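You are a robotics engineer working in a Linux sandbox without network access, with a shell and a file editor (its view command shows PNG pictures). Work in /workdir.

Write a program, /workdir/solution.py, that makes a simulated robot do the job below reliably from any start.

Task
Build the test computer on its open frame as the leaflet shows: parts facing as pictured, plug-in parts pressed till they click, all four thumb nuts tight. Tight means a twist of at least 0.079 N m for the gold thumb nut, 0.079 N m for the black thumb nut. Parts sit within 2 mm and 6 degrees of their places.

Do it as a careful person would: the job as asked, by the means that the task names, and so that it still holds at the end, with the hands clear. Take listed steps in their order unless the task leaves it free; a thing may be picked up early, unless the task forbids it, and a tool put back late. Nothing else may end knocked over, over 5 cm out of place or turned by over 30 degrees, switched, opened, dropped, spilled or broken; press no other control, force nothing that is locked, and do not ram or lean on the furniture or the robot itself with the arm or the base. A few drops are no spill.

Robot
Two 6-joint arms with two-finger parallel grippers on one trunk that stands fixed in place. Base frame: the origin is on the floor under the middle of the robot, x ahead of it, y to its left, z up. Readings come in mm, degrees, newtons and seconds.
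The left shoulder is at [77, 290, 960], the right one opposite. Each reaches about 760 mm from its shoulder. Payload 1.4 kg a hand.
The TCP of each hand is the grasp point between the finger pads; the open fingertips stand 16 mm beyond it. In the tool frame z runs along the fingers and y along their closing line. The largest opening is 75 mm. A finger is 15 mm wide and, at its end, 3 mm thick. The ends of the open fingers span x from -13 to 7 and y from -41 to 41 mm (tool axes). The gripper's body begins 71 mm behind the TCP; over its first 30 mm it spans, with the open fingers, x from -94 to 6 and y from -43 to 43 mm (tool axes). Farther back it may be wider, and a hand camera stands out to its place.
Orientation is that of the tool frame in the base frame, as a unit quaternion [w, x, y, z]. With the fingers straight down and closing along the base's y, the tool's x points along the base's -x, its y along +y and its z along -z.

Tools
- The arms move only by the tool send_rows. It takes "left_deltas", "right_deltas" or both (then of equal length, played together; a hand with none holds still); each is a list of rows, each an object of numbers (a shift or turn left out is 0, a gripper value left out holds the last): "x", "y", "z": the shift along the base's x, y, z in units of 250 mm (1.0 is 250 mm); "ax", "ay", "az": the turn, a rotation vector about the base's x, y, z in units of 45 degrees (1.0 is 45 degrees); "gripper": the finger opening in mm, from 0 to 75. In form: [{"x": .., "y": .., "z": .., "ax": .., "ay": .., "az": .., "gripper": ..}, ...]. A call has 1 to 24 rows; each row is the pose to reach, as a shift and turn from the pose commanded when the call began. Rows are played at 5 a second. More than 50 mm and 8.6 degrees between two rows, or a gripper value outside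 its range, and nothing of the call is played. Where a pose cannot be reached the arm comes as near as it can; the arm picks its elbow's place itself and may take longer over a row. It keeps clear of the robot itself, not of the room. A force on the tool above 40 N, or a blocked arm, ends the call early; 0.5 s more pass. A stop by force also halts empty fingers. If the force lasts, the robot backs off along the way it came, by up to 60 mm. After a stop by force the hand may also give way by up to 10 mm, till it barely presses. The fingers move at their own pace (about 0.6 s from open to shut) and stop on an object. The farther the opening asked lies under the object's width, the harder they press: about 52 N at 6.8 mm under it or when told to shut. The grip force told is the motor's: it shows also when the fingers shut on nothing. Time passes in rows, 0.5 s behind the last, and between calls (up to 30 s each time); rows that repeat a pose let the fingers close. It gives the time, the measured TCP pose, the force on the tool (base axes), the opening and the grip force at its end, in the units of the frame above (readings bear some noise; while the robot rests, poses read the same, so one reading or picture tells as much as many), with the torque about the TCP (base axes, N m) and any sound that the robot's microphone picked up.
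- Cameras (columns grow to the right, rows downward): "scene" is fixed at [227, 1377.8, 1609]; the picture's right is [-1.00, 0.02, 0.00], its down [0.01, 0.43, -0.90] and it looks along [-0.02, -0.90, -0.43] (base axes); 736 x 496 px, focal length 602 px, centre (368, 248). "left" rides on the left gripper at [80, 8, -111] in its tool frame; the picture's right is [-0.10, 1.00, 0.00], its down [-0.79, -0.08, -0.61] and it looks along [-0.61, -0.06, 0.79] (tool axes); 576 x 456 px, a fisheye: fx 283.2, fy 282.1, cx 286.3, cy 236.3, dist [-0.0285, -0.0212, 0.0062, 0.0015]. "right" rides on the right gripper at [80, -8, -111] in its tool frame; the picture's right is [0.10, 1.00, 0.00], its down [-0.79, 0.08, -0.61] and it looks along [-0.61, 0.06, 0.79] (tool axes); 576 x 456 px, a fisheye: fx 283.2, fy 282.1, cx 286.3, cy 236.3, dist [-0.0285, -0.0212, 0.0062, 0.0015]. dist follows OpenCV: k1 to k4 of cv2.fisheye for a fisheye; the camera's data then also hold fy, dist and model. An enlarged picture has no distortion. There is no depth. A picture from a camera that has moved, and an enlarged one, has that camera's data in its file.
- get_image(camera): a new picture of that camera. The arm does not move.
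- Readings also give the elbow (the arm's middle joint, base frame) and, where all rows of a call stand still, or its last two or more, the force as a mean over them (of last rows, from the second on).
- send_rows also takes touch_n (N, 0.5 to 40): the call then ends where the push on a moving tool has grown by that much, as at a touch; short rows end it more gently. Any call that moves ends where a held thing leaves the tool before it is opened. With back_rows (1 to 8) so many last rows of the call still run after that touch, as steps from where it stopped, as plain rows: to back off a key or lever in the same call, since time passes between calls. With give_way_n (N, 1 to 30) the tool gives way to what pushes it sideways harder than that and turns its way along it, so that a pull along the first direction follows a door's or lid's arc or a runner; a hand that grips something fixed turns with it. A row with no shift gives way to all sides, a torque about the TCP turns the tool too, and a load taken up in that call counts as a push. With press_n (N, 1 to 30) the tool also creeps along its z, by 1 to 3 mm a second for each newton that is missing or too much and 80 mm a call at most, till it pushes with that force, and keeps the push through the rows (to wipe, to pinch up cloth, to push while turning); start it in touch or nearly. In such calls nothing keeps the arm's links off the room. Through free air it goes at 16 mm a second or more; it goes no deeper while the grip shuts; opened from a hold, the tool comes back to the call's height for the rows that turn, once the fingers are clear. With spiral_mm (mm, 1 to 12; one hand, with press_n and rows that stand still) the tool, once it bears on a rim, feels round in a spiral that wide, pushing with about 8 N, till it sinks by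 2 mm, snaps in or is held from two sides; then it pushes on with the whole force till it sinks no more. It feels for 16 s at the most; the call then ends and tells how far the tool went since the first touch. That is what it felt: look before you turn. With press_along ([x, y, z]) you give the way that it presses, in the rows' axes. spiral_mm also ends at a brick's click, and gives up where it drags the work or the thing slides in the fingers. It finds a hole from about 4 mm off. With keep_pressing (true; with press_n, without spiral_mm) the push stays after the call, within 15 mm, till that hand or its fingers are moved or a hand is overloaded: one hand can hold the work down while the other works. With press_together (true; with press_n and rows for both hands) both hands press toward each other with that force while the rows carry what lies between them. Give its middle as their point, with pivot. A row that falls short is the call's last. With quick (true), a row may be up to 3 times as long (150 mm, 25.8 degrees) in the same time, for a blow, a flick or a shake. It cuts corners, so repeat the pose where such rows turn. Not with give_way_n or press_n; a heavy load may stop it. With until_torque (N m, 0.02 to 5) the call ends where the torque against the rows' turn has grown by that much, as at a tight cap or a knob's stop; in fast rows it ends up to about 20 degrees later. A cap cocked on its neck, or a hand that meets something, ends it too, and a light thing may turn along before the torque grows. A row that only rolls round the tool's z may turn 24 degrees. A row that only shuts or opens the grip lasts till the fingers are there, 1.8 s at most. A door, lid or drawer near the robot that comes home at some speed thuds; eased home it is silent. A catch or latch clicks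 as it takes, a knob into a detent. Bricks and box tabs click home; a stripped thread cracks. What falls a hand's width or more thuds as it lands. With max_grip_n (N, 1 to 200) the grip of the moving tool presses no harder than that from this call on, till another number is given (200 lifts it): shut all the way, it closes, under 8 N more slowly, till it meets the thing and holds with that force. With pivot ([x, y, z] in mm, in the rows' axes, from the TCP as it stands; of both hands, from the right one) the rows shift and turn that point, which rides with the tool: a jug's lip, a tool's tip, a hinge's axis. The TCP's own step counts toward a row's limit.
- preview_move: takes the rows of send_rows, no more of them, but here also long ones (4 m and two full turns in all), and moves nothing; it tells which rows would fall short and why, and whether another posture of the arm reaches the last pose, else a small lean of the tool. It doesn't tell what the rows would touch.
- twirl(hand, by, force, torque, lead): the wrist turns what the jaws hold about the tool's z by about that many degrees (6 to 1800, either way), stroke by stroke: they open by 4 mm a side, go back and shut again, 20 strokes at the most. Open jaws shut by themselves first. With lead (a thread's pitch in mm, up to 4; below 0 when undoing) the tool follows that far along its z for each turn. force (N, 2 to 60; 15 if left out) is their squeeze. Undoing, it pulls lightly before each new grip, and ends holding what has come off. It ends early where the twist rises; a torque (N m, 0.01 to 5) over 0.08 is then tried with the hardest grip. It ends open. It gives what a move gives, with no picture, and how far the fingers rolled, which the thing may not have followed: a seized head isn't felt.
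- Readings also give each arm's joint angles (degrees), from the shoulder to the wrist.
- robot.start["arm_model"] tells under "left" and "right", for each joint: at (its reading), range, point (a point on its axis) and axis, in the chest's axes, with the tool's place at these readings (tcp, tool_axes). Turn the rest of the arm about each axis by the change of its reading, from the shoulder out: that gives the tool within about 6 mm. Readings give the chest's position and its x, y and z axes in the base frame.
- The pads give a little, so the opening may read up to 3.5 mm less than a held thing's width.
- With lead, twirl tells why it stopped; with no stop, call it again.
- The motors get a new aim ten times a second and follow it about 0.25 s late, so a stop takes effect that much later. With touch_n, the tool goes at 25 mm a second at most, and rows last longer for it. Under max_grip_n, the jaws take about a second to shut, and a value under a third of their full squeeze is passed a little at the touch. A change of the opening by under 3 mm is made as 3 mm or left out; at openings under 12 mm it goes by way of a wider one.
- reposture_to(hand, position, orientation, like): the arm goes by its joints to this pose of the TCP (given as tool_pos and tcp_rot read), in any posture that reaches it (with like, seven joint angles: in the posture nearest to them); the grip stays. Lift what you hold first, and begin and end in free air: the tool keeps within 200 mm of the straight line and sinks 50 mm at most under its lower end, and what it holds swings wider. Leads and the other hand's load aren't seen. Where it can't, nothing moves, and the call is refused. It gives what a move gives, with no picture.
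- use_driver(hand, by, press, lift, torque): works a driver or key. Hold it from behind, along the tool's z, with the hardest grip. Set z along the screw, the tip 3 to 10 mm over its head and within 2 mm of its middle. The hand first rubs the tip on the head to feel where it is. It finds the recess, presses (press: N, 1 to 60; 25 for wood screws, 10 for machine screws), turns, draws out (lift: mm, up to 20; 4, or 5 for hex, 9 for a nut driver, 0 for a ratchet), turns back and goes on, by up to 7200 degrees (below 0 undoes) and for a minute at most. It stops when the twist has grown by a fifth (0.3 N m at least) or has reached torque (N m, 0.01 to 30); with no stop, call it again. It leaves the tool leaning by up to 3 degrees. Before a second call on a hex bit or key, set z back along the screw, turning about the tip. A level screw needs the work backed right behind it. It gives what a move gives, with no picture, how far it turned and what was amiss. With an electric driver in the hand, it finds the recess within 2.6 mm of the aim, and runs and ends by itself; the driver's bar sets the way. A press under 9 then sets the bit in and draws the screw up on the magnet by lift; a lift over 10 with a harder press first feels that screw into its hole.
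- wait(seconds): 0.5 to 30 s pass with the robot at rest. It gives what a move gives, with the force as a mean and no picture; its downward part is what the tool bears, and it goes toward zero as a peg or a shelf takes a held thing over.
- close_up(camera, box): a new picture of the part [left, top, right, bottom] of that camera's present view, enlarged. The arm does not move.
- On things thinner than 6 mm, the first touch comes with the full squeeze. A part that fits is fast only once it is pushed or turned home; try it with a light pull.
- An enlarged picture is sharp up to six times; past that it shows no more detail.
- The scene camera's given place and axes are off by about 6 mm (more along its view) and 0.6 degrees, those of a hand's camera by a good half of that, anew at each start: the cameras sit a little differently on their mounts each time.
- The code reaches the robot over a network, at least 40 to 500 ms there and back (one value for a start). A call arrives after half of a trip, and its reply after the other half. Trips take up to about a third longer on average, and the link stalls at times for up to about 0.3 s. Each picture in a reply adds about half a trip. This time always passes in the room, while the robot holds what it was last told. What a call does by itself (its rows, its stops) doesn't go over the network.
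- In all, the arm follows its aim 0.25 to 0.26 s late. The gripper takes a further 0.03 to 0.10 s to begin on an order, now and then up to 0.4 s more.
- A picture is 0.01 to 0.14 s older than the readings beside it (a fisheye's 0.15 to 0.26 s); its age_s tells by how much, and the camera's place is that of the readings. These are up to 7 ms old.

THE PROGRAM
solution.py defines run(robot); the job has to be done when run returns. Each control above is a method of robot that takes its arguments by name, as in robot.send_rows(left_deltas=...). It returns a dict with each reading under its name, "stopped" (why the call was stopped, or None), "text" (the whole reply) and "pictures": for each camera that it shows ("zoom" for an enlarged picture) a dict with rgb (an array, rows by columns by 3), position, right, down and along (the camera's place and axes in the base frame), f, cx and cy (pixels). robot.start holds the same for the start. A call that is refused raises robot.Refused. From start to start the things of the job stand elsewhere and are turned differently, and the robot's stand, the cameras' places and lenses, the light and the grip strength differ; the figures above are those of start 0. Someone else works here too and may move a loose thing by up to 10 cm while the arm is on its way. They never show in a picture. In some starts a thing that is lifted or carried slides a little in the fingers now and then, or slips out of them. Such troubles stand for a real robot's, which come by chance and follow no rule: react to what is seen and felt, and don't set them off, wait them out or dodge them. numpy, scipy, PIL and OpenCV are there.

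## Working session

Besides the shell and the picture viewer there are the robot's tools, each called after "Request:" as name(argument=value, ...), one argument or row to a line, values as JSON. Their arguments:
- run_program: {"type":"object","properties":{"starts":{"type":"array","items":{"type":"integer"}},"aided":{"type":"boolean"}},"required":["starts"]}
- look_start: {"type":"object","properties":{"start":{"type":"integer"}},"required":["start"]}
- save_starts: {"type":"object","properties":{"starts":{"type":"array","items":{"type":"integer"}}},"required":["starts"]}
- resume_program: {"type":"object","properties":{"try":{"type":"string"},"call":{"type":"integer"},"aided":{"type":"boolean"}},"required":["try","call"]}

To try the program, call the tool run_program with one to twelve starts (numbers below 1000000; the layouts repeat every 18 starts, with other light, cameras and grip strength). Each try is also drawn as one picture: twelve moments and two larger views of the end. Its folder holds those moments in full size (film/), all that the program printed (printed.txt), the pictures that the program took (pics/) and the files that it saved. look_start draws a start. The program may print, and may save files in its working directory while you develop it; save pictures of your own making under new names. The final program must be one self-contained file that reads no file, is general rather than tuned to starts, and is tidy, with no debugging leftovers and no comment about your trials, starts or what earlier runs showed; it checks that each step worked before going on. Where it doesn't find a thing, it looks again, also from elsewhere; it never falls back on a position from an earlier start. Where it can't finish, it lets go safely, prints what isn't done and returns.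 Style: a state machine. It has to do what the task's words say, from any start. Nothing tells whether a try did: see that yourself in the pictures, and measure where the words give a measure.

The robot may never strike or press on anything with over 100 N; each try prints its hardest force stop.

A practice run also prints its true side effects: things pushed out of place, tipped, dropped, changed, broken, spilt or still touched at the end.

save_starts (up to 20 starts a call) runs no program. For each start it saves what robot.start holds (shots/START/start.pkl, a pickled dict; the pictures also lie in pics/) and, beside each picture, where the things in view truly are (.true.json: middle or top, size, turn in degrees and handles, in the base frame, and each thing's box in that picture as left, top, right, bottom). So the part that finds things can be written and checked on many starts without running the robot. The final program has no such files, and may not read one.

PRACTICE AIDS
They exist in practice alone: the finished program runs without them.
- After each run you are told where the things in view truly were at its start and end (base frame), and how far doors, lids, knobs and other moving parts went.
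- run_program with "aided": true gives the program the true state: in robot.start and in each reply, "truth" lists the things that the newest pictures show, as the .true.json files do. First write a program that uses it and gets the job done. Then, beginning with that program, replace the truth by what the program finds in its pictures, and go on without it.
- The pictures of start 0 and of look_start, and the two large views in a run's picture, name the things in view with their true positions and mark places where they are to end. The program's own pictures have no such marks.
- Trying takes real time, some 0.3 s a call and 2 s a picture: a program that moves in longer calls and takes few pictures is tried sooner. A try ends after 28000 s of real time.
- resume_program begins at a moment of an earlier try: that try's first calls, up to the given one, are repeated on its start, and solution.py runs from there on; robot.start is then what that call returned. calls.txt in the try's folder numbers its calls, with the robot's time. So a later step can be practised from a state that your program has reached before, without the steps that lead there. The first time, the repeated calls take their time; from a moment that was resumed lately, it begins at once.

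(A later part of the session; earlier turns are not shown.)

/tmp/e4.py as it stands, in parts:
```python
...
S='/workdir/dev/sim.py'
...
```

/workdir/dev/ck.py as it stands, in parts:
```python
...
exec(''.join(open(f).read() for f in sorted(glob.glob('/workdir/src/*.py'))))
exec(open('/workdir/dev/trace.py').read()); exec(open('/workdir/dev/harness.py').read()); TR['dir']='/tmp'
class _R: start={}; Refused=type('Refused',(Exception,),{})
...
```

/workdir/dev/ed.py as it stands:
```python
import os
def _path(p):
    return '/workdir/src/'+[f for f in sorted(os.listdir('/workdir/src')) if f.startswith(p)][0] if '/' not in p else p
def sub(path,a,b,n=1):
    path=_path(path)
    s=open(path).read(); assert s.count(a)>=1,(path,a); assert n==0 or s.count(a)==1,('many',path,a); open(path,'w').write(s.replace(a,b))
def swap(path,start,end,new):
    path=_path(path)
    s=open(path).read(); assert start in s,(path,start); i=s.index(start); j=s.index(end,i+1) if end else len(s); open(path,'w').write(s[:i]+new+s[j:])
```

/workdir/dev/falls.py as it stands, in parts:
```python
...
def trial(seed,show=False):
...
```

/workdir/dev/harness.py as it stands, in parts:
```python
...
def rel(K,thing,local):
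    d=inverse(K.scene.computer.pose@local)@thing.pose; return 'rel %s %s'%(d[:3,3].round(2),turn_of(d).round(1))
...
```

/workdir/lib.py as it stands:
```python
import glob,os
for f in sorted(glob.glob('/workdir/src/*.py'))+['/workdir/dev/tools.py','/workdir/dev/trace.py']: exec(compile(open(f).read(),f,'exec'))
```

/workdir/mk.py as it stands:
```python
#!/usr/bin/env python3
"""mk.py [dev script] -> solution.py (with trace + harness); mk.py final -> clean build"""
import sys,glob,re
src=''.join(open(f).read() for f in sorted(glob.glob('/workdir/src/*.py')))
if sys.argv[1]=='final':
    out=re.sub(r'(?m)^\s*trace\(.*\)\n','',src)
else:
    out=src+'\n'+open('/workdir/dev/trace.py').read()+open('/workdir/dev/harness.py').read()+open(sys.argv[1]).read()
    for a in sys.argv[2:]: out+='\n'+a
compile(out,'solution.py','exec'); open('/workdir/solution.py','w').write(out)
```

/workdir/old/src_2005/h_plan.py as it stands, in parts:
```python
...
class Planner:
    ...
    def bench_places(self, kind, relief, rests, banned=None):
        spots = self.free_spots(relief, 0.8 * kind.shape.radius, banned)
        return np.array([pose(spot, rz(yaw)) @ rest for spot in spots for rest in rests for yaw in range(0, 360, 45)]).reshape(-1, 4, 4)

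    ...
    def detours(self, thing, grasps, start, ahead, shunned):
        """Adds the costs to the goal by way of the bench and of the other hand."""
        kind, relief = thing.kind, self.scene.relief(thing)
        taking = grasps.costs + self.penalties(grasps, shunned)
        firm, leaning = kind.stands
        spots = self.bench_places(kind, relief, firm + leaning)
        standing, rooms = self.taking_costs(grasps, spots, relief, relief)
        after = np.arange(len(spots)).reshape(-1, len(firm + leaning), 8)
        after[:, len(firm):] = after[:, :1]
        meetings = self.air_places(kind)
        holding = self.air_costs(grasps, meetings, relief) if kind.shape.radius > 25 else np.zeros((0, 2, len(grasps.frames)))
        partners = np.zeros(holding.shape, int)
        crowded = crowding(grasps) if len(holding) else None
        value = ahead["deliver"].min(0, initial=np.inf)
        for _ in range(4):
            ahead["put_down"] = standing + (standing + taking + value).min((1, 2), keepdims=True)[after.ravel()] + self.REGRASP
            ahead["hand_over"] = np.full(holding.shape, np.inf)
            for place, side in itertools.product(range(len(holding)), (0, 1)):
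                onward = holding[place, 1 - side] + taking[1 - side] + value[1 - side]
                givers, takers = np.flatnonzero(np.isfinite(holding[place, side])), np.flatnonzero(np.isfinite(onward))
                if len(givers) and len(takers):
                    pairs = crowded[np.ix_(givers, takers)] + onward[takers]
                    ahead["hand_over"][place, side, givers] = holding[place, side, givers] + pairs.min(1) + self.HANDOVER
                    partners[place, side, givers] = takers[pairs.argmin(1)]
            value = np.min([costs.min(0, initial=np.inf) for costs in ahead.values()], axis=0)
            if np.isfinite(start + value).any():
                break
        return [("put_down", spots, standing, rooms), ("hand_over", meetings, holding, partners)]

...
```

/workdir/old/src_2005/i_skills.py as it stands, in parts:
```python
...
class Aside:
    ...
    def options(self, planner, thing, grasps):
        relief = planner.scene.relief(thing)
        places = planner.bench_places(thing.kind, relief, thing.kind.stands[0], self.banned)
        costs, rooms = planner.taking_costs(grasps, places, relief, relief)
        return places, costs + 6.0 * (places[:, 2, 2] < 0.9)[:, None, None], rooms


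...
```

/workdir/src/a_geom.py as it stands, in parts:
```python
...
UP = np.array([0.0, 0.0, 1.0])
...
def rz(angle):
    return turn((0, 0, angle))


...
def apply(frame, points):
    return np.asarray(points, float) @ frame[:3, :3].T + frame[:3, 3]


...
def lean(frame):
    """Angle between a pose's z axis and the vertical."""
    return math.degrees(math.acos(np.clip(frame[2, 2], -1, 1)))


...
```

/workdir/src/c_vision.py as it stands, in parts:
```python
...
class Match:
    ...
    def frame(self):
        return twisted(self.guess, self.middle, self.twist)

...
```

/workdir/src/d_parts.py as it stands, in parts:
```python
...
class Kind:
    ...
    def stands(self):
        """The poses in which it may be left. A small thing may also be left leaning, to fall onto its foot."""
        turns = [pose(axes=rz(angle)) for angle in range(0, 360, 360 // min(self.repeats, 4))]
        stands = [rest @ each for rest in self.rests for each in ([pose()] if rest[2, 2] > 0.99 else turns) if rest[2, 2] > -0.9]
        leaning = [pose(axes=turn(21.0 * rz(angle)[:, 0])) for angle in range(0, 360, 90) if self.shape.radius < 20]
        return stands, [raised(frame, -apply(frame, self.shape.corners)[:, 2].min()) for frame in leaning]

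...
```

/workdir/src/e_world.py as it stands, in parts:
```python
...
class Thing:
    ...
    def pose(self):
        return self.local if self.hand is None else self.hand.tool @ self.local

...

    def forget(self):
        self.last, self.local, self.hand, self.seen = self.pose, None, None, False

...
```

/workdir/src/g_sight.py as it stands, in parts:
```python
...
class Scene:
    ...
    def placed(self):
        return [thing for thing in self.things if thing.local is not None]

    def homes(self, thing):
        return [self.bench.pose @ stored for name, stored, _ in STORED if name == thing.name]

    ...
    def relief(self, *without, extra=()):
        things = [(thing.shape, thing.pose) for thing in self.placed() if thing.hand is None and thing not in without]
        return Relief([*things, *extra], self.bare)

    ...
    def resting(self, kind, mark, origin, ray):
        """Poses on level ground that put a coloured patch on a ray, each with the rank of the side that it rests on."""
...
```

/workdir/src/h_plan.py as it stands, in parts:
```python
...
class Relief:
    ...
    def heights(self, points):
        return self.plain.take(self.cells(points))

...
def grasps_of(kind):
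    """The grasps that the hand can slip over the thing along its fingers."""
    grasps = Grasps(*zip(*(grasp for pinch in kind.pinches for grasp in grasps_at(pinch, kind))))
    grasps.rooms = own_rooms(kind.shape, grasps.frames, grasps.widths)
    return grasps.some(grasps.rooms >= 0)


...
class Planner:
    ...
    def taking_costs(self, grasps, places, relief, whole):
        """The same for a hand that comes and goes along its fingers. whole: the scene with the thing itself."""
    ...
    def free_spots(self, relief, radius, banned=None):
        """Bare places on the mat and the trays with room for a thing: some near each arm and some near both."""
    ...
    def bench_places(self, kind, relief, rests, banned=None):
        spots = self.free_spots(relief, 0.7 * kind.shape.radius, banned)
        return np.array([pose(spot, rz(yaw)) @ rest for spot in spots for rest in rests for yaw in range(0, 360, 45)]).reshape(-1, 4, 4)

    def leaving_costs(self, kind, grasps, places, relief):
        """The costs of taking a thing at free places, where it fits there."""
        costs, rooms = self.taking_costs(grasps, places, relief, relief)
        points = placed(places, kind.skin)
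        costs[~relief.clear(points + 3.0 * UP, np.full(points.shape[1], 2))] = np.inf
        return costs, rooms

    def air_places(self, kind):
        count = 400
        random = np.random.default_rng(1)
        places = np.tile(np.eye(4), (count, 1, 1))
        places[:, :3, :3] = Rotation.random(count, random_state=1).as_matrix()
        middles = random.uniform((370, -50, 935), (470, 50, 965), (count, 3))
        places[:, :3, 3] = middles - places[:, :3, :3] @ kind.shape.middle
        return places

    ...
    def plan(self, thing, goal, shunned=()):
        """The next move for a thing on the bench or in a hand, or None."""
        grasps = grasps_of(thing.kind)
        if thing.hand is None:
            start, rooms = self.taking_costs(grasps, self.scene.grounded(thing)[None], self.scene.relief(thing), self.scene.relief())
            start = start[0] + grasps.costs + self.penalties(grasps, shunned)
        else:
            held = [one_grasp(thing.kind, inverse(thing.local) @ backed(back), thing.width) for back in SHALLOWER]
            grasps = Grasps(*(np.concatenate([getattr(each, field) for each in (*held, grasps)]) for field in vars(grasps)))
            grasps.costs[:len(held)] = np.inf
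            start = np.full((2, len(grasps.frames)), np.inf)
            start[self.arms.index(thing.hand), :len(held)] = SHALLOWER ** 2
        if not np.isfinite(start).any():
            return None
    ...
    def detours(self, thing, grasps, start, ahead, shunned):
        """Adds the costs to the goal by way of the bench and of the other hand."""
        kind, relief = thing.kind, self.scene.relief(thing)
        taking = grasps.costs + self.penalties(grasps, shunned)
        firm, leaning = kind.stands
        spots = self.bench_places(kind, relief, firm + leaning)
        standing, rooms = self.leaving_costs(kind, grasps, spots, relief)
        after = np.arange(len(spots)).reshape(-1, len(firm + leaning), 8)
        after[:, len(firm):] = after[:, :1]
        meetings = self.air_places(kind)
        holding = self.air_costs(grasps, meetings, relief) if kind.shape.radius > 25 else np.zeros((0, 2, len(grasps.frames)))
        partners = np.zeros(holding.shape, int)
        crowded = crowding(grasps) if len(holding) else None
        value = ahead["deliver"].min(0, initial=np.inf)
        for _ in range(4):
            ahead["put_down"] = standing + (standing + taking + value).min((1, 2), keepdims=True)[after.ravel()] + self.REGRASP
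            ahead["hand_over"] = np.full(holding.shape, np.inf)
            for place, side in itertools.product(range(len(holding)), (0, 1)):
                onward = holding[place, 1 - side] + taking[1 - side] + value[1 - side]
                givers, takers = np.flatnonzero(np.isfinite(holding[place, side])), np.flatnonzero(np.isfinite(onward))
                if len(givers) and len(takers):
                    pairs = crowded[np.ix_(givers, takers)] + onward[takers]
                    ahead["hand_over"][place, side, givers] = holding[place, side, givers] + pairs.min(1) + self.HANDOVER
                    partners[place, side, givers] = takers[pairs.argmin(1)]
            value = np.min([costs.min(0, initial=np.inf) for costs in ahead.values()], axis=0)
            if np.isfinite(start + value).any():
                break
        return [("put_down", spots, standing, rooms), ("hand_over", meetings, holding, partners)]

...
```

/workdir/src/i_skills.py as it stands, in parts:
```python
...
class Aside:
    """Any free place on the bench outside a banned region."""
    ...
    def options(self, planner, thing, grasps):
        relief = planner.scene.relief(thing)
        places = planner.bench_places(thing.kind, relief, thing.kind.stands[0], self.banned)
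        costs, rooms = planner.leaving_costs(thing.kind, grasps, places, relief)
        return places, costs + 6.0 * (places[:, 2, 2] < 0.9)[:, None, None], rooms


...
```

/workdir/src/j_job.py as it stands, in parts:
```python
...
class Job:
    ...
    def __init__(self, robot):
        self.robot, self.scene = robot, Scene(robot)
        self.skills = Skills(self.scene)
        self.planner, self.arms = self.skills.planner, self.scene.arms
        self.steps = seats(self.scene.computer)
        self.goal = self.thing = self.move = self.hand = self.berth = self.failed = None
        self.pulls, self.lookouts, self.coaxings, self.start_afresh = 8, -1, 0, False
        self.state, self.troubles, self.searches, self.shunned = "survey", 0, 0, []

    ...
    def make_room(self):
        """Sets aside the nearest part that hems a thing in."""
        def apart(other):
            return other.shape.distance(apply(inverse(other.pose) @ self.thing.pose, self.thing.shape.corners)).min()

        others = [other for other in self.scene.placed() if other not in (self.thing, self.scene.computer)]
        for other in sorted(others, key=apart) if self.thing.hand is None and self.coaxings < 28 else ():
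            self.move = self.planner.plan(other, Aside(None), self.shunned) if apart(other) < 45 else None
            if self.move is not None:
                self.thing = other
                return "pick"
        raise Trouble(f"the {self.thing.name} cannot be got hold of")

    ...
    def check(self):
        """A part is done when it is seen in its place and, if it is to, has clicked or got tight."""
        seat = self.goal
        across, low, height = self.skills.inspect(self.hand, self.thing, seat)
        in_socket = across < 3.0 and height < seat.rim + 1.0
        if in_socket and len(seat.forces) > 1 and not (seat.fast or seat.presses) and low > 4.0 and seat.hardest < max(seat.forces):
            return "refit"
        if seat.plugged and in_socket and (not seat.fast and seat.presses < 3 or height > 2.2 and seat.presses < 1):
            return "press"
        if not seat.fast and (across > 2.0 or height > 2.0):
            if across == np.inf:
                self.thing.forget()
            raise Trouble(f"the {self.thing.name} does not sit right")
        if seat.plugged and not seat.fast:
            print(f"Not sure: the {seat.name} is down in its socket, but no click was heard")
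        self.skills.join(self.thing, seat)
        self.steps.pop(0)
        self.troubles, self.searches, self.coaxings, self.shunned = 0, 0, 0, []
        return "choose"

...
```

```bash
cd /workdir; export OMP_NUM_THREADS=1; python3 - <<'EOF'
exec(open('/workdir/dev/ed.py').read())
P='/workdir/src/h_plan.py'; J='/workdir/src/j_job.py'
sub(P,'''        spots = self.free_spots(relief, 0.7 * kind.shape.radius, banned)
''','''        spots = [*self.free_spots(relief, 0.8 * kind.shape.radius, banned), apply(self.scene.bench.pose, 4.0 * UP)]
''')
sub(P,'''        if thing.hand is None:
            start, rooms = self.taking_costs(''','''        if thing.hand is None:
            thing.square_up()
            start, rooms = self.taking_costs(''')
sub('/workdir/src/e_world.py','''    def forget(self):
''','''    def square_up(self):
        """Of the poses that look the same, takes the one that is most like a listed way of resting."""
        poses = [self.local @ pose(axes=rz(360 * k / self.kind.repeats)) for k in range(self.kind.repeats)]
        if self.kind.repeats > 4 and 45 < lean(self.local) < 135:
            self.local = max(poses, key=lambda frame: max(frame[2, :3] @ rest[2, :3] for rest in self.kind.rests))

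    def forget(self):
''')
sub(J,'''        others = [other for other in self.scene.placed() if other not in (self.thing, self.scene.computer)]
        for other in sorted(others, key=apart) if self.thing.hand is None and self.coaxings < 28 else ():
            self.move = self.planner.plan(other, Aside(None), self.shunned) if apart(other) < 45 else None
            if self.move is not None:
                self.thing = other
''','''        others = [other for other in self.scene.placed() if other not in (self.thing, self.scene.computer, *self.set_aside)]
        for other in sorted(others, key=apart) if self.thing.hand is None else ():
            self.move = self.planner.plan(other, Aside(None), self.shunned) if apart(other) < 45 else None
            if self.move is not None:
                self.thing = other
                self.set_aside.append(other)
''')
sub(J,'''self.state, self.troubles, self.searches, self.shunned = "survey", 0, 0, []''','''self.state, self.troubles, self.searches, self.shunned, self.set_aside = "survey", 0, 0, [], []''')
sub(J,'''self.troubles, self.searches, self.coaxings, self.shunned = 0, 0, 0, []''','''self.troubles, self.searches, self.coaxings, self.shunned, self.set_aside = 0, 0, 0, [], []''')
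EOF
grep -n "EXTRA" dev/harness.py | head; cat sims.sh; (python3 dev/falls.py 32 33 > /tmp/f1.txt &  python3 dev/falls.py 49 > /tmp/f2.txt; wait); cut -c1-700 /tmp/f1.txt /tmp/f2.txt; cat dev/harness.py dev/go.py
```

```text
39:    for o,d in [(obj,dict(failed=None,start_afresh=False,hand=None,lookouts=20,coaxings=0))]+[(t,dict(last=None)) for t in obj.scene.things]+EXTRA(obj):
75:def EXTRA(job): return [(a,dict(watching=False)) for a in job.arms]+[(s,dict(hardest=0.)) for s in job.steps]
#!/bin/bash
# shows only the unusual lines of the plan tests
for s in $@; do python3 - $s <<'PY'
import sys,re
L=open('/tmp/sim%s.txt'%sys.argv[1]).read().split('\n'); print(L[0])
out=[]
for l in L[1:]:
    m=re.match(r'\s*([a-z ]+)\((\d+)\)',l)
    if l.strip() and (not m or int(m.group(2))>=8 or 'NOPROD' in l or m.group(1) in('cooler','fan')): out.append(l.strip())
print('   '+'\n   '.join(out).replace('\n   drag',' | drag'))
PY
done
32 L15 mainboard @[-14. -41.] z19-49 lean0 | contact frame(9): pick w54 l30/111 down@610,90 l0 l30/54 processor(16): pick w40 l-30/92 down@580,10 l0 l-30/29 !!! make_room mainboard: the mainboard cannot be got hold of 4s
33 L15 gold nut @[-139. -543.] z4-19 lean0 | drag gold nut [ -1. -27.] o0 r15/122 memory(25): pick w7 r3/96 over r59/103 -> w33 l40/89 down@565,311 l89 l15/66 gold nut(12): pick w14 r30/118 SEAT r30/67 gap7 stroke240 tilt0 9s
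49 L0 gold nut @[ -10. -645.] z4-17 lean90 | drag gold nut [-30. -20.] o0 r30/88 gold nut(31): pick w14 r19/65 down@364,-6 l90 r19/118 gold nut(13): pick w14 l60/146 SEAT l-30/83 gap7 stroke240 tilt0 10s
import io, sys, types
class Proxy:
    def __init__(s,robot,n=0): s.t=0; s.text=robot.start.get('text',''); s._r=robot; s.n=n; s.start=robot.start; s.Refused=robot.Refused
    def __getattr__(s,name):
        if name.startswith('_'): raise AttributeError(name)
        f=getattr(s._r,name)
        def g(**k):
            s.n+=1; r=f(**k); s.t=r.get('t',s.t); s.text=r.get('text','')
            h=[l for l in r.get('text','').splitlines() if l.startswith('heard')]
            if h or r.get('stopped') or 'out of reach' in r.get('text',''): print('   #%d %s %s %s'%(s.n,name,h,r.get('stopped')),[l for l in r['text'].splitlines() if 'reach' in l or 'body' in l])
            return r
        return g
G=globals()
class Pk(pickle.Pickler):
    def persistent_id(s,o):
        if isinstance(o,Proxy): return 'robot'
        if isinstance(o,type) and G.get(o.__name__) is o and o.__module__==G['__name__']: return 'class:'+o.__name__
        if 'Kind' in G and isinstance(o,Kind) and getattr(o,'key',None): return 'kind:'+o.key
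        if isinstance(o,np.ndarray) and o.size>200000: return 'none'
        if isinstance(o,Relief): return 'none'
class Up(pickle.Unpickler):
    def persistent_load(s,p):
        if p=='robot': return s.robot
        if p=='none': return None
        if p.startswith('kind:'): return s.kinds[p[5:]]
        return G[p[6:]]
def save(robot,obj,tag=''):
    for n,k in obj.scene.kinds.items(): k.key=n
    with open('ck%04d.pkl'%robot.n,'wb') as f: Pk(f).dump((obj,TR['n']))
    open('ck%04d.txt'%robot.n,'w').write(robot.text)
    print('== checkpoint',robot.n,tag)
def restore(robot,run,call):
    robot=Proxy(robot,call)
    u=Up(open(glob.glob('/workdir/runs/%s*/ck%04d.pkl'%(run,call))[0],'rb')); u.robot=robot; u.kinds=catalogue()
    obj,TR['n']=u.load()
    obj.scene.__dict__.pop('bare',None); obj.scene.bench.shape=joined([(obj.scene.mat,pose()),*trays()])
    for t in obj.scene.things:
        if getattr(t,'last',None) is not None and t.last.ndim==1: t.last=pose(t.last)
    for o,d in [(obj,dict(failed=None,start_afresh=False,hand=None,lookouts=20,coaxings=0))]+[(t,dict(last=None)) for t in obj.scene.things]+EXTRA(obj):
        for k,v in d.items(): o.__dict__.setdefault(k,v)
    for t in obj.scene.things:
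        if t is not obj.scene.computer: t.shape=t.kind.shape
    return robot,obj
import glob
def where(scene):
    for t in scene.things: print('  %-14s'%t.name,None if t.local is None else ((t.middle-scene.bench.pose[:3,3]).round(1).tolist(),round(heading(t.pose)),round(lean(t.pose))),t.seen)
def rel(K,thing,local):
    d=inverse(K.scene.computer.pose@local)@thing.pose; return 'rel %s %s'%(d[:3,3].round(2),turn_of(d).round(1))
def snap(K,A,points,margin=20):
    v=K.scene.zoom(A,points,margin); TR['n']+=1; cv2.imwrite('m%03d.jpg'%TR['n'],np.clip(v.rgb,0,255).astype(np.uint8)[::-1,::-1,::-1]); print('snap',TR['n'])

def drive(robot,job,until=None,stop_on_trouble=True,skip=(),patience=99,cap=4200):
    """runs the state machine with checkpoints"""
    t0=time.time()
    while job.state is not None:
        st=job.state
        if st=='choose' and job.troubles>=patience and job.steps:
            s=job.steps.pop(0); print('!!!! GIVING UP',s.name); job.troubles,job.searches,job.coaxings,job.shunned,job.start_afresh=0,0,0,[],True
            if s.name=='cooler': job.steps.pop(0)
        while job.state=='choose' and job.steps and job.steps[0].name in skip: job.steps.pop(0)
        if st not in('choose',): save(robot,job,'%s %s t=%.0f real=%.0f'%(st,job.thing and job.thing.name,robot.t,time.time()-t0))
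        if until and until(job): return
        if time.time()-t0>cap: print('!!!! TIME CAP'); return
        if st=='recover' and stop_on_trouble: return
        job.advance()
    print('END calls',robot.n,'t',robot.t,'real %.0f'%(time.time()-t0))
def fresh(job,keep=False):
    """new step definitions for a restored job"""
    new=seats(job.scene.computer); n=len(job.steps); 
    new=new[len(new)-n:]
    if n and job.goal is job.steps[0]:
        new[0].local=job.goal.local; new[0].__dict__.update({k:v for k,v in job.goal.__dict__.items() if k in('fast','snug')}); job.goal=new[0]
    job.steps=new

def EXTRA(job): return [(a,dict(watching=False)) for a in job.arms]+[(s,dict(hardest=0.)) for s in job.steps]
def which(robot,options):
    """the (run, call) among some that this resumed start is"""
    best=None
    for run,call in options:
        lines=open(glob.glob('/workdir/runs/%s*/calls.txt'%run)[0]).read().splitlines()
        t=[float(l.split()[1]) for l in lines if l.split()[0]==str(call)]
        f=glob.glob('/workdir/runs/%s*/ck%04d.txt'%(run,call))
        if 't' in robot.start and t: d=abs(robot.start['t']-t[0])
        elif f:
            import difflib; d=1-difflib.SequenceMatcher(None,open(f[0]).read(),robot.start.get('text','')).ratio()
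        else: d=50
        if best is None or d<best[0]: best=d,run,call
    print('resuming',best); return best[1:]
OPT={}
import re
def start_number():
    m=re.search(r'start(\d+)',os.getcwd()); print('cwd',os.getcwd()); return int(m.group(1)) if m else -1
DROPS={}; RNG=np.random.default_rng(5); JOB=[None]
_carry=Skills.carry_to
def _carry_to(K,arm,thing,seat):
    if thing.name not in DROPS: return _carry(K,arm,thing,seat)
    if DROPS[thing.name]>0:
        DROPS[thing.name]-=1; K.make_way(arm)
        q=within_range(arm.calibration.exact(K.place(seat)@pose((0,0,seat.rim+16))@inverse(thing.local)))
        rows=arm.timed(arm.commands(K.planner.way(arm,q)),30.); k=RNG.integers(1,max(2,int(.6*len(rows))))
        arm.play(rows[:k]); p=thing.middle
        arm.play(rows[k:k+2]+rows[k+1:k+2],min(75.,arm.opening+14)); arm.goal=arm.posture.q.copy()
        raise Trouble('DROP %s at %s'%(thing.name,p.round()))
    if not OPT.get('only') or thing.name=='mainboard': return _carry(K,arm,thing,seat)
    job=JOB[0]; print('RECOVERED',thing.name); job.steps[:]=[s for s in job.steps if s.name!=thing.name]
    job.troubles,job.searches,job.coaxings,job.shunned=-1,0,0,[]
    K.lay_down(arm); raise Trouble('next')
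Skills.carry_to=_carry_to
ALL={'mainboard':1,'gold nut':2,'processor':2,'contact frame':2,'heat sink':2,'black nut':1,'power module':1,'memory':2,'cooler':1,'fan':1,'button':1,'drive':2,'card':2}
def run(robot):
    start_number()
    if 'at' in OPT:
        robot,job=restore(robot,*(which(robot,OPT['at']) if isinstance(OPT['at'],list) else OPT['at'])); fresh(job)
        if 'state' in OPT: job.state=OPT['state']
        if 'prep' in OPT: OPT['prep'](job)
    else:
        robot=Proxy(robot); job=Job(robot)
    JOB[0]=job
    if 'per' in OPT:
        job.advance(); OPT.update(OPT['per'](job.scene.bench.pose[:2,3],job.scene.computer))
    DROPS.update(OPT.get('drops',{}))
    drive(robot,job,until=OPT.get('until'),stop_on_trouble=OPT.get('stop',False),skip=OPT.get('skip',()),patience=OPT.get('patience',99),cap=OPT.get('cap',5400))
```

```bash
cd /workdir; export OMP_NUM_THREADS=1; sed -n 165,212p src/d_models.py; cat > /tmp/d.py <<'EOF'
exec(open('/workdir/dev/falls.py').read().split("\nif __name__")[0])
for s in (32,):
    job,th=trial(s,True); S=job.scene; P=job.planner; rel=S.relief(th)
    g=grasps_of(th.kind); pl=P.bench_places(th.kind,rel,th.kind.stands[0])[-8:]
    print(th.kind.stands[0],S.homes(th)); print(P.taking_costs(g,pl,rel,rel)[0][:,0].round(0)); print(np.isfinite(P.leaving_costs(th.kind,g,pl,rel)[0]).sum((1,2)))
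    p=placed(pl,th.kind.skin); print((rel.heights(p)-p[...,2]).max(1))
EOF
python3 /tmp/d.py
```

```text
    return Shape(solids)


def fan_model():
    """Origin: the fan's middle. The grille with the bright hub faces -x."""
    solids = [box((-12.5, 12.5), (-40, 40), (-40, 40), (46, 48, 48))]
    for side, hub in ((-1, SILVER), (1, (46, 48, 48))):
        face = pose((12.5 * side, 0, 0), ry(90 * side))
        solids += [rod(0, 0, 75, (0, 0.02), None, face, sharp=False), rod(0, 0, 27.6, (0, 0.5), hub, face, sharp=side < 0)]
        solids += [rod(i * 35.4, j * 35.4, 6, (0, 0.05), SILVER, face, sides=10) for i in (1, -1) for j in (1, -1)]
    return Shape(solids)


def board_tray_model():
    """Origin: on the bench under the middle of the mainboard."""
    return Shape([box((-192.9, 73), (-104, 104), (0, 4), TRAY), *(box((-60, 60), span(side * 50, 18), (4, 19.9), TRAY) for side in (1, -1)),
                  box(span(-150, 22), span(60, 22), (4, 16), TRAY),
                  *(box(span(-150, 24), span(-35 + side * 28.3, 15.5), (4, 16), TRAY) for side in (1, -1))])


HOLDERS = {"near memory": (-115.2, 30, 8.3, 140, 12), "far memory": (-72.3, 30, 8.3, 140, 12),
           "power": (-93.2, -87.2, 57.3, 15, 13.2), "drive": (32, -33, 77, 14.3, 24.4),
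           "card": (52, -97.3, 92, 8.3, 12.3), "fan": (-11.2, 60, 32, 87, 15.8), "cooler": (102, 60, 44, 44, 14.7)}


def rack_model():
    """The tray with the upright holders. Origin: on the bench under its middle."""
    solids = [box((-141, 141), (-119.7, 119.7), (0, 4), TRAY)]
    for x, y, length, width, height in HOLDERS.values():
        solids += well(x, y, (length, width), (4, height), 3, TRAY, BEVEL)
    return Shape(solids)


MAT, BENCH_TOP = (110, 138, 152), 740.0
BENCH_X, BENCH_Y, RACK_AT = (-240.0, 560.0), (-780.0, 175.0), (-51.9, -535.0, 0.0)


def mat_model():
    """The mat, the leaflet's stand and a keep-out block over other people's things."""
    leaflet = pose((284, -221, 0), rz(-5))
    return Shape([Solid(oblong((-122, 95), (-205, 205), 0), oblong((60, 95), (-205, 205), 270), None, leaflet, sharp=False),
                  box(BENCH_X, (-1600, BENCH_Y[1]), (-30, 0), MAT, sharp=False),
                  box(BENCH_X, (-1600, BENCH_Y[0]), (0, 7), None, sharp=False),
                  box(BENCH_X, (-1600, BENCH_Y[0] - 100), (0, 90), None, sharp=False)])


def trays():
    return [(board_tray_model(), pose()), (rack_model(), pose(RACK_AT))]
[array([[  1. ,   0. ,   0. , -15. ],
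       [  0. ,   1. ,   0. ,   0. ],
       [  0. ,   0. ,   1. ,   1.6],
       [  0. ,   0. ,   0. ,   1. ]])] [array([[  1. ,   0. ,   0. , 565. ],
       [  0. ,   1. ,   0. , 295. ],
       [  0. ,   0. ,   1. , 761.6],
       [  0. ,   0. ,   0. ,   1. ]])]
[[ 0.  0.  1.  1. inf  1.  6. inf inf inf inf  4.  1. inf  1.  1.]
 [inf inf inf inf inf inf inf inf inf inf inf inf inf inf inf inf]
 [inf inf inf inf inf inf inf inf inf inf inf inf inf inf inf inf]
 [inf inf inf inf inf inf inf inf inf inf inf inf inf inf inf inf]
 [inf inf inf inf inf inf inf inf inf inf inf inf inf inf inf inf]
 [inf inf inf inf inf inf inf inf inf inf inf inf inf inf inf inf]
 [inf inf inf inf inf inf inf inf inf inf inf inf inf inf inf inf]
 [inf inf inf inf inf inf inf inf inf inf inf inf inf inf inf inf]]
[0 0 0 0 0 0 0 0]
[15.9  18.5  15.9  15.9  15.9  14.88 15.9  15.9 ]
```

```bash
cd /workdir; export OMP_NUM_THREADS=1; python3 - <<'EOF'
exec(open('/workdir/dev/ed.py').read())
P='/workdir/src/h_plan.py'
sub(P,'''        spots = [*self.free_spots(relief, 0.8 * kind.shape.radius, banned), apply(self.scene.bench.pose, 4.0 * UP)]
''','''        spots = self.free_spots(relief, 0.8 * kind.shape.radius, banned)
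''')
swap(P,"    def leaving_costs(","    def air_places(","")
sub(P,"standing, rooms = self.leaving_costs(kind, grasps, spots, relief)","standing, rooms = self.taking_costs(grasps, spots, relief, relief)")
sub('/workdir/src/i_skills.py',"costs, rooms = planner.leaving_costs(thing.kind, grasps, places, relief)","costs, rooms = planner.taking_costs(grasps, places, relief, relief)")
sub('/workdir/dev/harness.py',"lookouts=20,coaxings=0)","lookouts=20,coaxings=0,set_aside=[])")
EOF
grep -n "def air_places" -B6 src/h_plan.py
(timeout 170 python3 dev/sim.py 9 & timeout 170 python3 dev/sim.py 16; wait); cat /tmp/sim9.txt /tmp/sim16.txt
```

```text
304-        return points[np.unique(np.concatenate(chosen)).astype(int)]
305-
306-    def bench_places(self, kind, relief, rests, banned=None):
307-        spots = self.free_spots(relief, 0.8 * kind.shape.radius, banned)
308-        return np.array([pose(spot, rz(yaw)) @ rest for spot in spots for rest in rests for yaw in range(0, 360, 45)]).reshape(-1, 4, 4)
309-
310:    def air_places(self, kind):
L9 132s frame@[501.  75.]

  heat sink(2): pick w20 l0/69 down@450,430 l0 l0/89 
  button(8): pick w16 l0/67 down@490,409 l90 l0/76 draw65 draw65 draw35 
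  mainboard(8): pick w27 l15/54 SEAT l15/70 gap7 
  gold nut(10): pick w14 l30/115 SEAT l30/56 gap7 stroke50 tilt30 
  gold nut(4): pick w14 l15/62 SEAT l15/99 gap7 stroke240 tilt0 
  processor(8): pick w40 l15/96 SEAT l15/62 gap5 
  contact frame(6): pick w54 l15/92 SEAT l15/61 gap5 
  heat sink(11): pick w20 l30/121 SEAT l30/70 gap7 17N prod l10/51o0=19N 
  black nut(8): pick w14 l30/88 SEAT l30/66 gap7 stroke130 tilt30 
  black nut(7): pick w14 l30/71 SEAT l30/94 gap7 stroke230 tilt0 
  power module(20): pick w8 r15/104 down@479,-70 l0 r15/71 
  power module(7): pick w8 l30/74 SEAT l30/95 gap7 25N prod l0/61o17=37N 
  memory(22): pick w7 r45/90 SEAT r45/57 gap3 13N prod l0/61o46=26N 
  memory(25): pick w7 r45/93 SEAT r45/48 gap3 12N prod l0/63o46=26N 
  cooler(35): pick w37 l60/35 over l-80/134 -> w36 r-69/156 SEAT r30/53 gap7 16N prod l-10/53o30=23N 
  drag fan [ 28. -17.] o0 r45/65 
  drag fan [ 10. -40.] o0 r55/34 
  drag fan [ -5. -40.] o0 r-55/51 
  drag fan [-30. -30.] o0 r55/53 
  drag fan [-45. -15.] o54 r55/58 
  drag fan [-125.    0.] o54 r45/68 
  drag fan [-90.   5.] o54 r15/64 tip@-159,-654 h90 flip-90 r20/59 [choose 8s] 
  fan(32): pick w25 r45/148 [choose 9s] over r46/104 -> w25 l56/105 [choose 8s] SEAT l45/107 gap7 13N prod l10/52o0=26N 
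  button(19): pick w16 l-15/65 down@420,430 l21 l54/118 
  button(3): pick w16 l0/97 SEAT l0/98 gap7 43N prod l0/98o0=43N [choose 11s] 
  drive(21): pick w7 r60/126 [choose 11s] over r36/102 -> w7 l-45/98 SEAT l-15/58 gap7 34N prod l0/65o24=40N 
  card(74): pick w17 r30/63 over r-41/76 -> w50 l28/67 over l64/88 -> w17 r75/135 SEAT r60/34 gap7 13N prod l20/46o0=15N
L16 159s frame@[486.  98.]

  heat sink(2): pick w20 l0/55 down@420,480 l0 l0/92 
  gold nut(2): pick w14 l0/90 down@460,470 l0 l0/83 
  black nut(2): pick w14 r0/75 down@420,-400 l0 r0/96 
  black nut(2): pick w14 l0/76 down@500,480 l0 l0/71 
  button(8): pick w16 l15/114 down@550,480 l90 l15/60 draw50 draw65 draw65 
  mainboard(8): pick w27 l-15/52 SEAT l-15/63 gap5 
  gold nut(17): pick w14 l30/110 SEAT l30/53 gap7 stroke110 tilt40 
  gold nut(6): pick w14 l15/116 SEAT l15/51 gap7 stroke170 tilt20 
  processor(5): pick w40 l0/87 SEAT l0/63 gap5 
  contact frame(4): pick w54 l0/93 SEAT l0/63 gap5 
  heat sink(6): pick w20 l15/105 SEAT l15/53 gap7 24N prod l20/60o0=22N 
  black nut(4): pick w14 l15/79 SEAT l15/70 gap7 stroke230 tilt10 
  black nut(17): pick w14 r45/124 SEAT r45/60 gap7 stroke240 tilt0 
  power module(44): pick w8 r15/104 down@480,-370 l0 r15/87 
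  power module(30): pick w8 r45/90 SEAT r45/40 gap7 14N prod l0/68o17=33N 
  memory(29): pick w7 r-15/58 SEAT r-15/27 gap5 15N prod l20/50o0=24N 
  memory(33): pick w7 r15/74 over r35/98 -> w7 l-20/62 SEAT l-30/69 gap3 15N prod l-10/49o0=21N 
  cooler(24): pick w3 r45/71 over r33/122 -> w36 l25/87 SEAT l-15/88 gap7 19N prod l10/57o30=33N [choose 9s] 
  fan(39): pick w25 r0/49 [choose 9s] down@510,-370 l0 r0/67 [choose 9s] 
  fan(23): pick w25 r30/79 [choose 10s] over r31/99 -> w25 l-45/112 SEAT l-30/81 gap7 17N prod l10/51o0=27N 
  button(21): pick w16 l30/88 down@420,480 l21 l-39/104 
  button(5): pick w16 l15/105 SEAT l15/71 gap7 25N prod l10/55o0=27N [choose 11s] 
  drive(24): pick w7 r60/123 [choose 10s] over r36/106 -> w7 l45/93 SEAT l15/104 gap7 26N prod l0/84o24=40N 
  card(22): pick w17 r60/128 over r36/103 -> w17 l45/95 SEAT l15/63 gap7 24N prod r10/47o0=25N
```

```bash
cd /workdir; ./mk.py dev/go.py "OPT.update(patience=5)"; export OMP_NUM_THREADS=1; (sleep 120; for i in 1 2 3 4 5 6; do top -bn2 -d5 | awk '/^top/{n++} n==2' | head -12 | tail -10; sleep 30; done > /tmp/top.txt; nice -n 19 python3 dev/sim.py 0 1 2 3 4 5 6 7 8 10 11 12 13 14 15 17) > /dev/null 2>&1 &
echo started
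```

```text
started
```

Request:
run_program(
  starts=[27,34],
)

```text
start 27: the program ran to its end; ended at 3774 s after 1541 calls; force stops 0; side effects: none; picture: runs/051_start27/film.png
truly, at the start (base frame, mm): open test frame middle [605.0, 68.0, 756.0], turned -170.0 degrees; bare mainboard middle [613.0, 293.0, 776.0], turned -90.0 degrees; desktop processor middle [465.0, 355.0, 758.0], turned -90.0 degrees; contact frame middle [477.0, 257.0, 759.0], turned -90.0 degrees; gold thumb nut middle [412.0, 437.0, 747.0], turned -103.0 degrees; black thumb nut middle [565.0, 429.0, 747.0], turned 11.0 degrees; purple memory module middle [449.0, -210.0, 760.0], turned -90.0 degrees; gold thumb nut middle [408.0, -77.0, 747.0], turned -28.0 degrees; black thumb nut middle [402.0, -146.0, 747.0], turned 163.0 degrees; purple memory module middle [490.0, -210.0, 760.0], turned -90.0 degrees; chipset heat sink middle [431.0, -5.0, 749.0], turned -138.0 degrees; start button module middle [423.0, 52.0, 748.0], turned 74.0 degrees; plug-in power module middle [470.0, -327.0, 763.0], turned -90.0 degrees; tower cooler middle [705.0, -130.0, 770.0], turned 50.0 degrees; cooler fan middle [712.0, -278.0, 756.0], turned -9.0 degrees; slim graphics card middle [615.0, -330.0, 783.0], turned -90.0 degrees
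truly, at the end (base frame, mm): open test frame middle [503.0, 69.0, 756.0], turned -178.0 degrees; bare mainboard middle [523.0, 69.0, 777.0], turned -178.0 degrees; contact frame middle [511.0, 53.0, 772.0], turned 2.0 degrees; gold thumb nut middle [597.0, 151.0, 770.0], turned 160.0 degrees; purple memory module middle [521.0, 132.0, 781.0], turned -178.0 degrees; gold thumb nut middle [442.0, 145.0, 770.0], turned -12.0 degrees; black thumb nut middle [470.0, 51.0, 783.0], turned 151.0 degrees; purple memory module middle [521.0, 113.0, 781.0], turned -178.0 degrees; start button module middle [401.0, 127.0, 762.0], turned 92.0 degrees; plug-in power module middle [447.0, 70.0, 784.0], turned -178.0 degrees; tower cooler middle [511.0, 68.0, 824.0], turned -177.0 degrees; cooler fan middle [738.0, -308.0, 755.0], turned -24.0 degrees; slim graphics card middle [612.0, 56.0, 804.0], turned -178.0 degrees; test drive middle [403.0, 30.0, 803.0], turned -178.0 degrees
0.67 c0.63 n272 su4.1 tw[-4.   2.4  0.8  0.9 -0.3  3.2] @[593.1  58.2 760.3]
dragged [ 25.35 -22.15   0.  ] [ 25.85 -39.9  -15.36] [-2.3  0.2  4.5]
400 meas card          ok  q0.72 s0.82 c0.63 n246 su4.8 tw[-27.2  22.7   3.3  -0.5  -0.6   3. ] @[595.4  55.5 762.7]
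choose card
== checkpoint 1495 coax card t=3656 real=5223
coax card drag left -31.96 0.0 [ 22.73 -11.51   0.  ] [617.5   42.67 760.61]
== checkpoint 1495 drag card t=3656 real=5224
401 meas card          ok  q0.47 s0.58 c0.38 n477 su3.0 tw[ 1.   3.8  0.8  0.9  0.4 -1.1] @[595.5  58.8 761.4]
dragged [ 22.73 -11.51   0.  ] [ 17.43  -5.53 -21.04] [0.7 0.1 1. ]
402 meas card          BAD q0.44 s0.63 c0.31 n599 su3.4 tw[-23.9  13.3   0.1   0.6   0.7   0.1] @[593.1  56.4 760.8]
== checkpoint 1506 search card t=3686 real=5271
guess card 1.87 [617.68  87.4  791.69]
guess card 1.84 [607.79  69.98 803.55]
   cand [(0.59, 7), (0.34, 169), (0.6, 7), (0.34, 174), (0.3, 82), (0.35, 174), (0.2, 84), (0.2, 98), (0.19, 91)] 1.03 1.06 0.48
403 iden card          ok  q0.60 s0.75 c0.48 n455 su2.4 tw[  2.   -3.1  -0.9   2.4 -17.9   0.2] @[593.8  60.5 765.3]
choose card
== checkpoint 1511 coax card t=3697 real=5287
coax card drag left -33.58 0.0 [ 24.21 -12.47   0.  ] [617.87  48.03 765.35]
== checkpoint 1511 drag card t=3697 real=5287
404 meas card          ok  q0.46 s0.65 c0.33 n516 su0.8 tw[-1.8 -0.2  0.1  0.2 -0.1  0.1] @[591.9  60.4 765.4]
dragged [ 24.21 -12.47   0.  ] [ 23.38 -10.41 -18.49] [-2.   0.9  1.5]
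405 meas card          ok  q0.47 s0.63 c0.35 n587 su3.4 tw[-25.9  10.6  -0.4   0.3  -0.    0.1] @[592.   58.8 764.9]
choose card
== checkpoint 1522 coax card t=3729 real=5338
coax card drag left -43.1 0.0 [ 65.12 -35.28   0.  ] [657.98  23.14 765.35]
== checkpoint 1522 drag card t=3729 real=5338
406 meas card          ok  q0.45 s0.74 c0.27 n337 su1.4 tw[-0.   1.6  0.5  0.1 -0.   0.5] @[592.8  60.  765.8]
dragged [ 65.12 -35.28   0.  ] [ 56.11 -18.47 -34.62] [-1.   2.4  2.2]
407 meas card          BAD q0.14 s0.17 c0.12 n542 su3.7 tw[ -6.2  17.2  -0.3  -0.6   0.5 -28.5] @[652.   46.  765.1]
== checkpoint 1533 search card t=3756 real=5389
guess card 0.11 [473.83  63.38 912.53]
== checkpoint 1537 search card t=3765 real=5398
guess card 0.41 [ 704.5  -163.09  814.04]
guess card 0.5 [ 705.34 -156.    813.03]
   cand [(0.41, 114), (0.41, 104), (0.42, 62), (0.42, 135)] 0.48 0.35 0.52
408 iden card          BAD q0.42 s0.40 c0.44 n301 su2.3 tw[  5.2  -8.9  -2.6 -11.7  -1.1   1.4] @[ 769.7 -178.4  832.1]
!!!! TIME CAP

start 34: the program ran to its end; ended at 3365 s after 1414 calls; force stops 1, the hardest at 42 N; side effects: wpc button on the floor; picture: runs/051_start34/film.png
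truly, at the start (base frame, mm): open test frame middle [627.0, 91.0, 756.0], turned 85.0 degrees; bare mainboard middle [615.0, 345.0, 776.0], turned -90.0 degrees; desktop processor middle [470.0, 405.0, 758.0], turned -79.0 degrees; contact frame middle [469.0, 314.0, 759.0], turned -92.0 degrees; gold thumb nut middle [402.0, 403.0, 747.0], turned 125.0 degrees; black thumb nut middle [436.0, -32.0, 747.0], turned -83.0 degrees; purple memory module middle [449.0, -160.0, 760.0], turned -90.0 degrees; gold thumb nut middle [419.0, 83.0, 747.0], turned -63.0 degrees; black thumb nut middle [435.0, 49.0, 747.0], turned 5.0 degrees; purple memory module middle [490.0, -160.0, 760.0], turned -90.0 degrees; chipset heat sink middle [473.0, 75.0, 749.0], turned -76.0 degrees; start button module middle [421.0, 215.0, 748.0], turned -110.0 degrees; plug-in power module middle [470.0, -277.0, 763.0], turned -90.0 degrees; tower cooler middle [649.0, -130.0, 797.0], turned -90.0 degrees; cooler fan middle [552.0, -130.0, 784.0], turned -90.0 degrees; slim graphics card middle [615.0, -280.0, 783.0], turned -90.0 degrees
truly, at the end (base frame, mm): open test frame middle [474.0, 93.0, 756.0], turned 88.0 degrees; bare mainboard middle [473.0, 73.0, 777.0], turned 88.0 degrees; contact frame middle [457.0, 86.0, 772.0], turned 88.0 degrees; gold thumb nut middle [553.0, 149.0, 770.0], turned 103.0 degrees; purple memory module middle [517.0, 72.0, 781.0], turned 88.0 degrees; gold thumb nut middle [549.0, -7.0, 770.0], turned -33.0 degrees; black thumb nut middle [456.0, 44.0, 783.0], turned -68.0 degrees; purple memory module middle [536.0, 71.0, 781.0], turned 88.0 degrees; chipset heat sink middle [484.0, 20.0, 774.0], turned 88.0 degrees; start button module middle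 [618.0, 737.0, 8.0], turned -129.0 degrees; plug-in power module middle [479.0, 149.0, 784.0], turned 88.0 degrees; tower cooler middle [473.0, 85.0, 824.0], turned 88.0 degrees; cooler fan middle [491.0, 84.0, 840.0], turned 87.0 degrees; slim graphics card middle [454.0, -14.0, 804.0], turned 88.0 degrees; test drive middle [442.0, 195.0, 803.0], turned 88.0 degrees; yellow power lead middle [628.0, -470.0, 743.0]
real=4465
315 meas frame         ok  q0.56 s0.59 c0.53 n187 su3.1 tw[ 2.2  2.7  2.5  0.5 -0.3 -0.1] @[478.2  99.8 743. ]
316 meas card          ok  q0.50 s0.52 c0.48 n415 su5.2 tw[-0.4 -2.1 -5.6  2.3  0.6 -0.1] @[455.4   0.8 761.4]
inspect [ 0.68 -0.21] -3.61 -2.58
== checkpoint 1378 press card t=3292 real=4468
317 meas frame         ok  q0.55 s0.58 c0.52 n159 su2.4 tw[-0.3 -1.7 -1.6 -0.3  0.2 -0.1] @[475.2  94.5 739. ]
318 meas card*         ok  q0.48 s0.56 c0.41 n587 su1.3 tw[ 1.6 -1.8  2.4  3.4  1.3  0.3] @[456.2   1.9 764. ]
press 14.0 [ 1.53 11.31  0.02] [ 2.32 -0.24  0.58] [-0.8 -0.7 12.5] 
press 21.0 [ 1.17 13.27 -1.6 ] [ 2.49 -0.26  0.65] [ 0.1 -1.3 20.3] 
press 27.0 [ 0.8  13.46 -3.21] [ 2.75 -0.03  0.64] [-1.5 -2.5 25.5] 
press 31.0 [-0.45 12.85 -5.76] [2.44 0.3  0.72] [-0.7 -2.1 30.1] 
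press 31.01 [-0.72 12.65 -7.29] [2.44 0.3  0.72] [ 0.1 -2.  29.5] 
   #1391 send_rows [] stopped in row 3 (right hand): the arm was blocked (hand on something outside); the commanded pose is now the measured one []
== checkpoint 1394 check card t=3323 real=4532
319 meas frame         ok  q0.57 s0.61 c0.54 n154 su1.4 tw[-0.3 -0.6  0.9 -0.1  0.  -0. ] @[475.4  95.9 741.4]
320 meas card*         ok  q0.54 s0.59 c0.50 n645 su1.9 tw[-0.1 -3.7 -3.5  6.9  0.2  0.6] @[456.    2.1 764.5]
inspect [ 0.31 -1.4 ] 0.14 0.9
== checkpoint 1396 press card t=3325 real=4535
321 meas frame         ok  q0.60 s0.61 c0.60 n135 su0.7 tw[ 0.4 -0.2  0.4  0.1 -0.  -0. ] @[476.1  96.4 740.9]
322 meas card          ok  q0.52 s0.60 c0.45 n583 su1.1 tw[-0.1  0.3 -0.2  0.1 -0.4 -0.1] @[456.2   2.5 764.3]
press 14.0 [2.03 8.78 0.89] [ 2.27 -0.72 -0.38] [ 1.1  0.5 13.4] 
press 21.0 [ 1.27 13.13 -1.04] [ 3.31 -0.86 -0.4 ] [ 0.6 -1.1 18.7] 
press 27.0 [ 1.66 13.69 -2.96] [ 3.42 -0.46 -0.33] [-1.1 -2.3 25.1] 
press 30.92 [ 0.11 13.29 -5.13] [ 3.35 -0.22 -0.33] [ 0.8 -2.4 28.2] 
   #1408 send_rows [] stopped in row 3 (right hand): the force on the tool passed its limit at 42 N (the readings are from after the stop); the commanded pose is now the measured one []
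== checkpoint 1411 check card t=3357 real=4591
323 meas frame         ok  q0.57 s0.60 c0.54 n128 su1.4 tw[ 0.7  1.1  1.4  0.2 -0.2  0.1] @[476.6  97.8 742. ]
324 meas card*         ok  q0.51 s0.58 c0.44 n575 su1.9 tw[ 0.2 -3.9 -3.6  6.7 -0.2  0.4] @[456.6   1.7 764.3]
inspect [-0.26 -0.9 ] 0.23 0.45
Not sure: the card is down in its socket, but no click was heard
== checkpoint 1413 finish card t=3359 real=4594
END calls 1414 t 3365.1 real 4598
```

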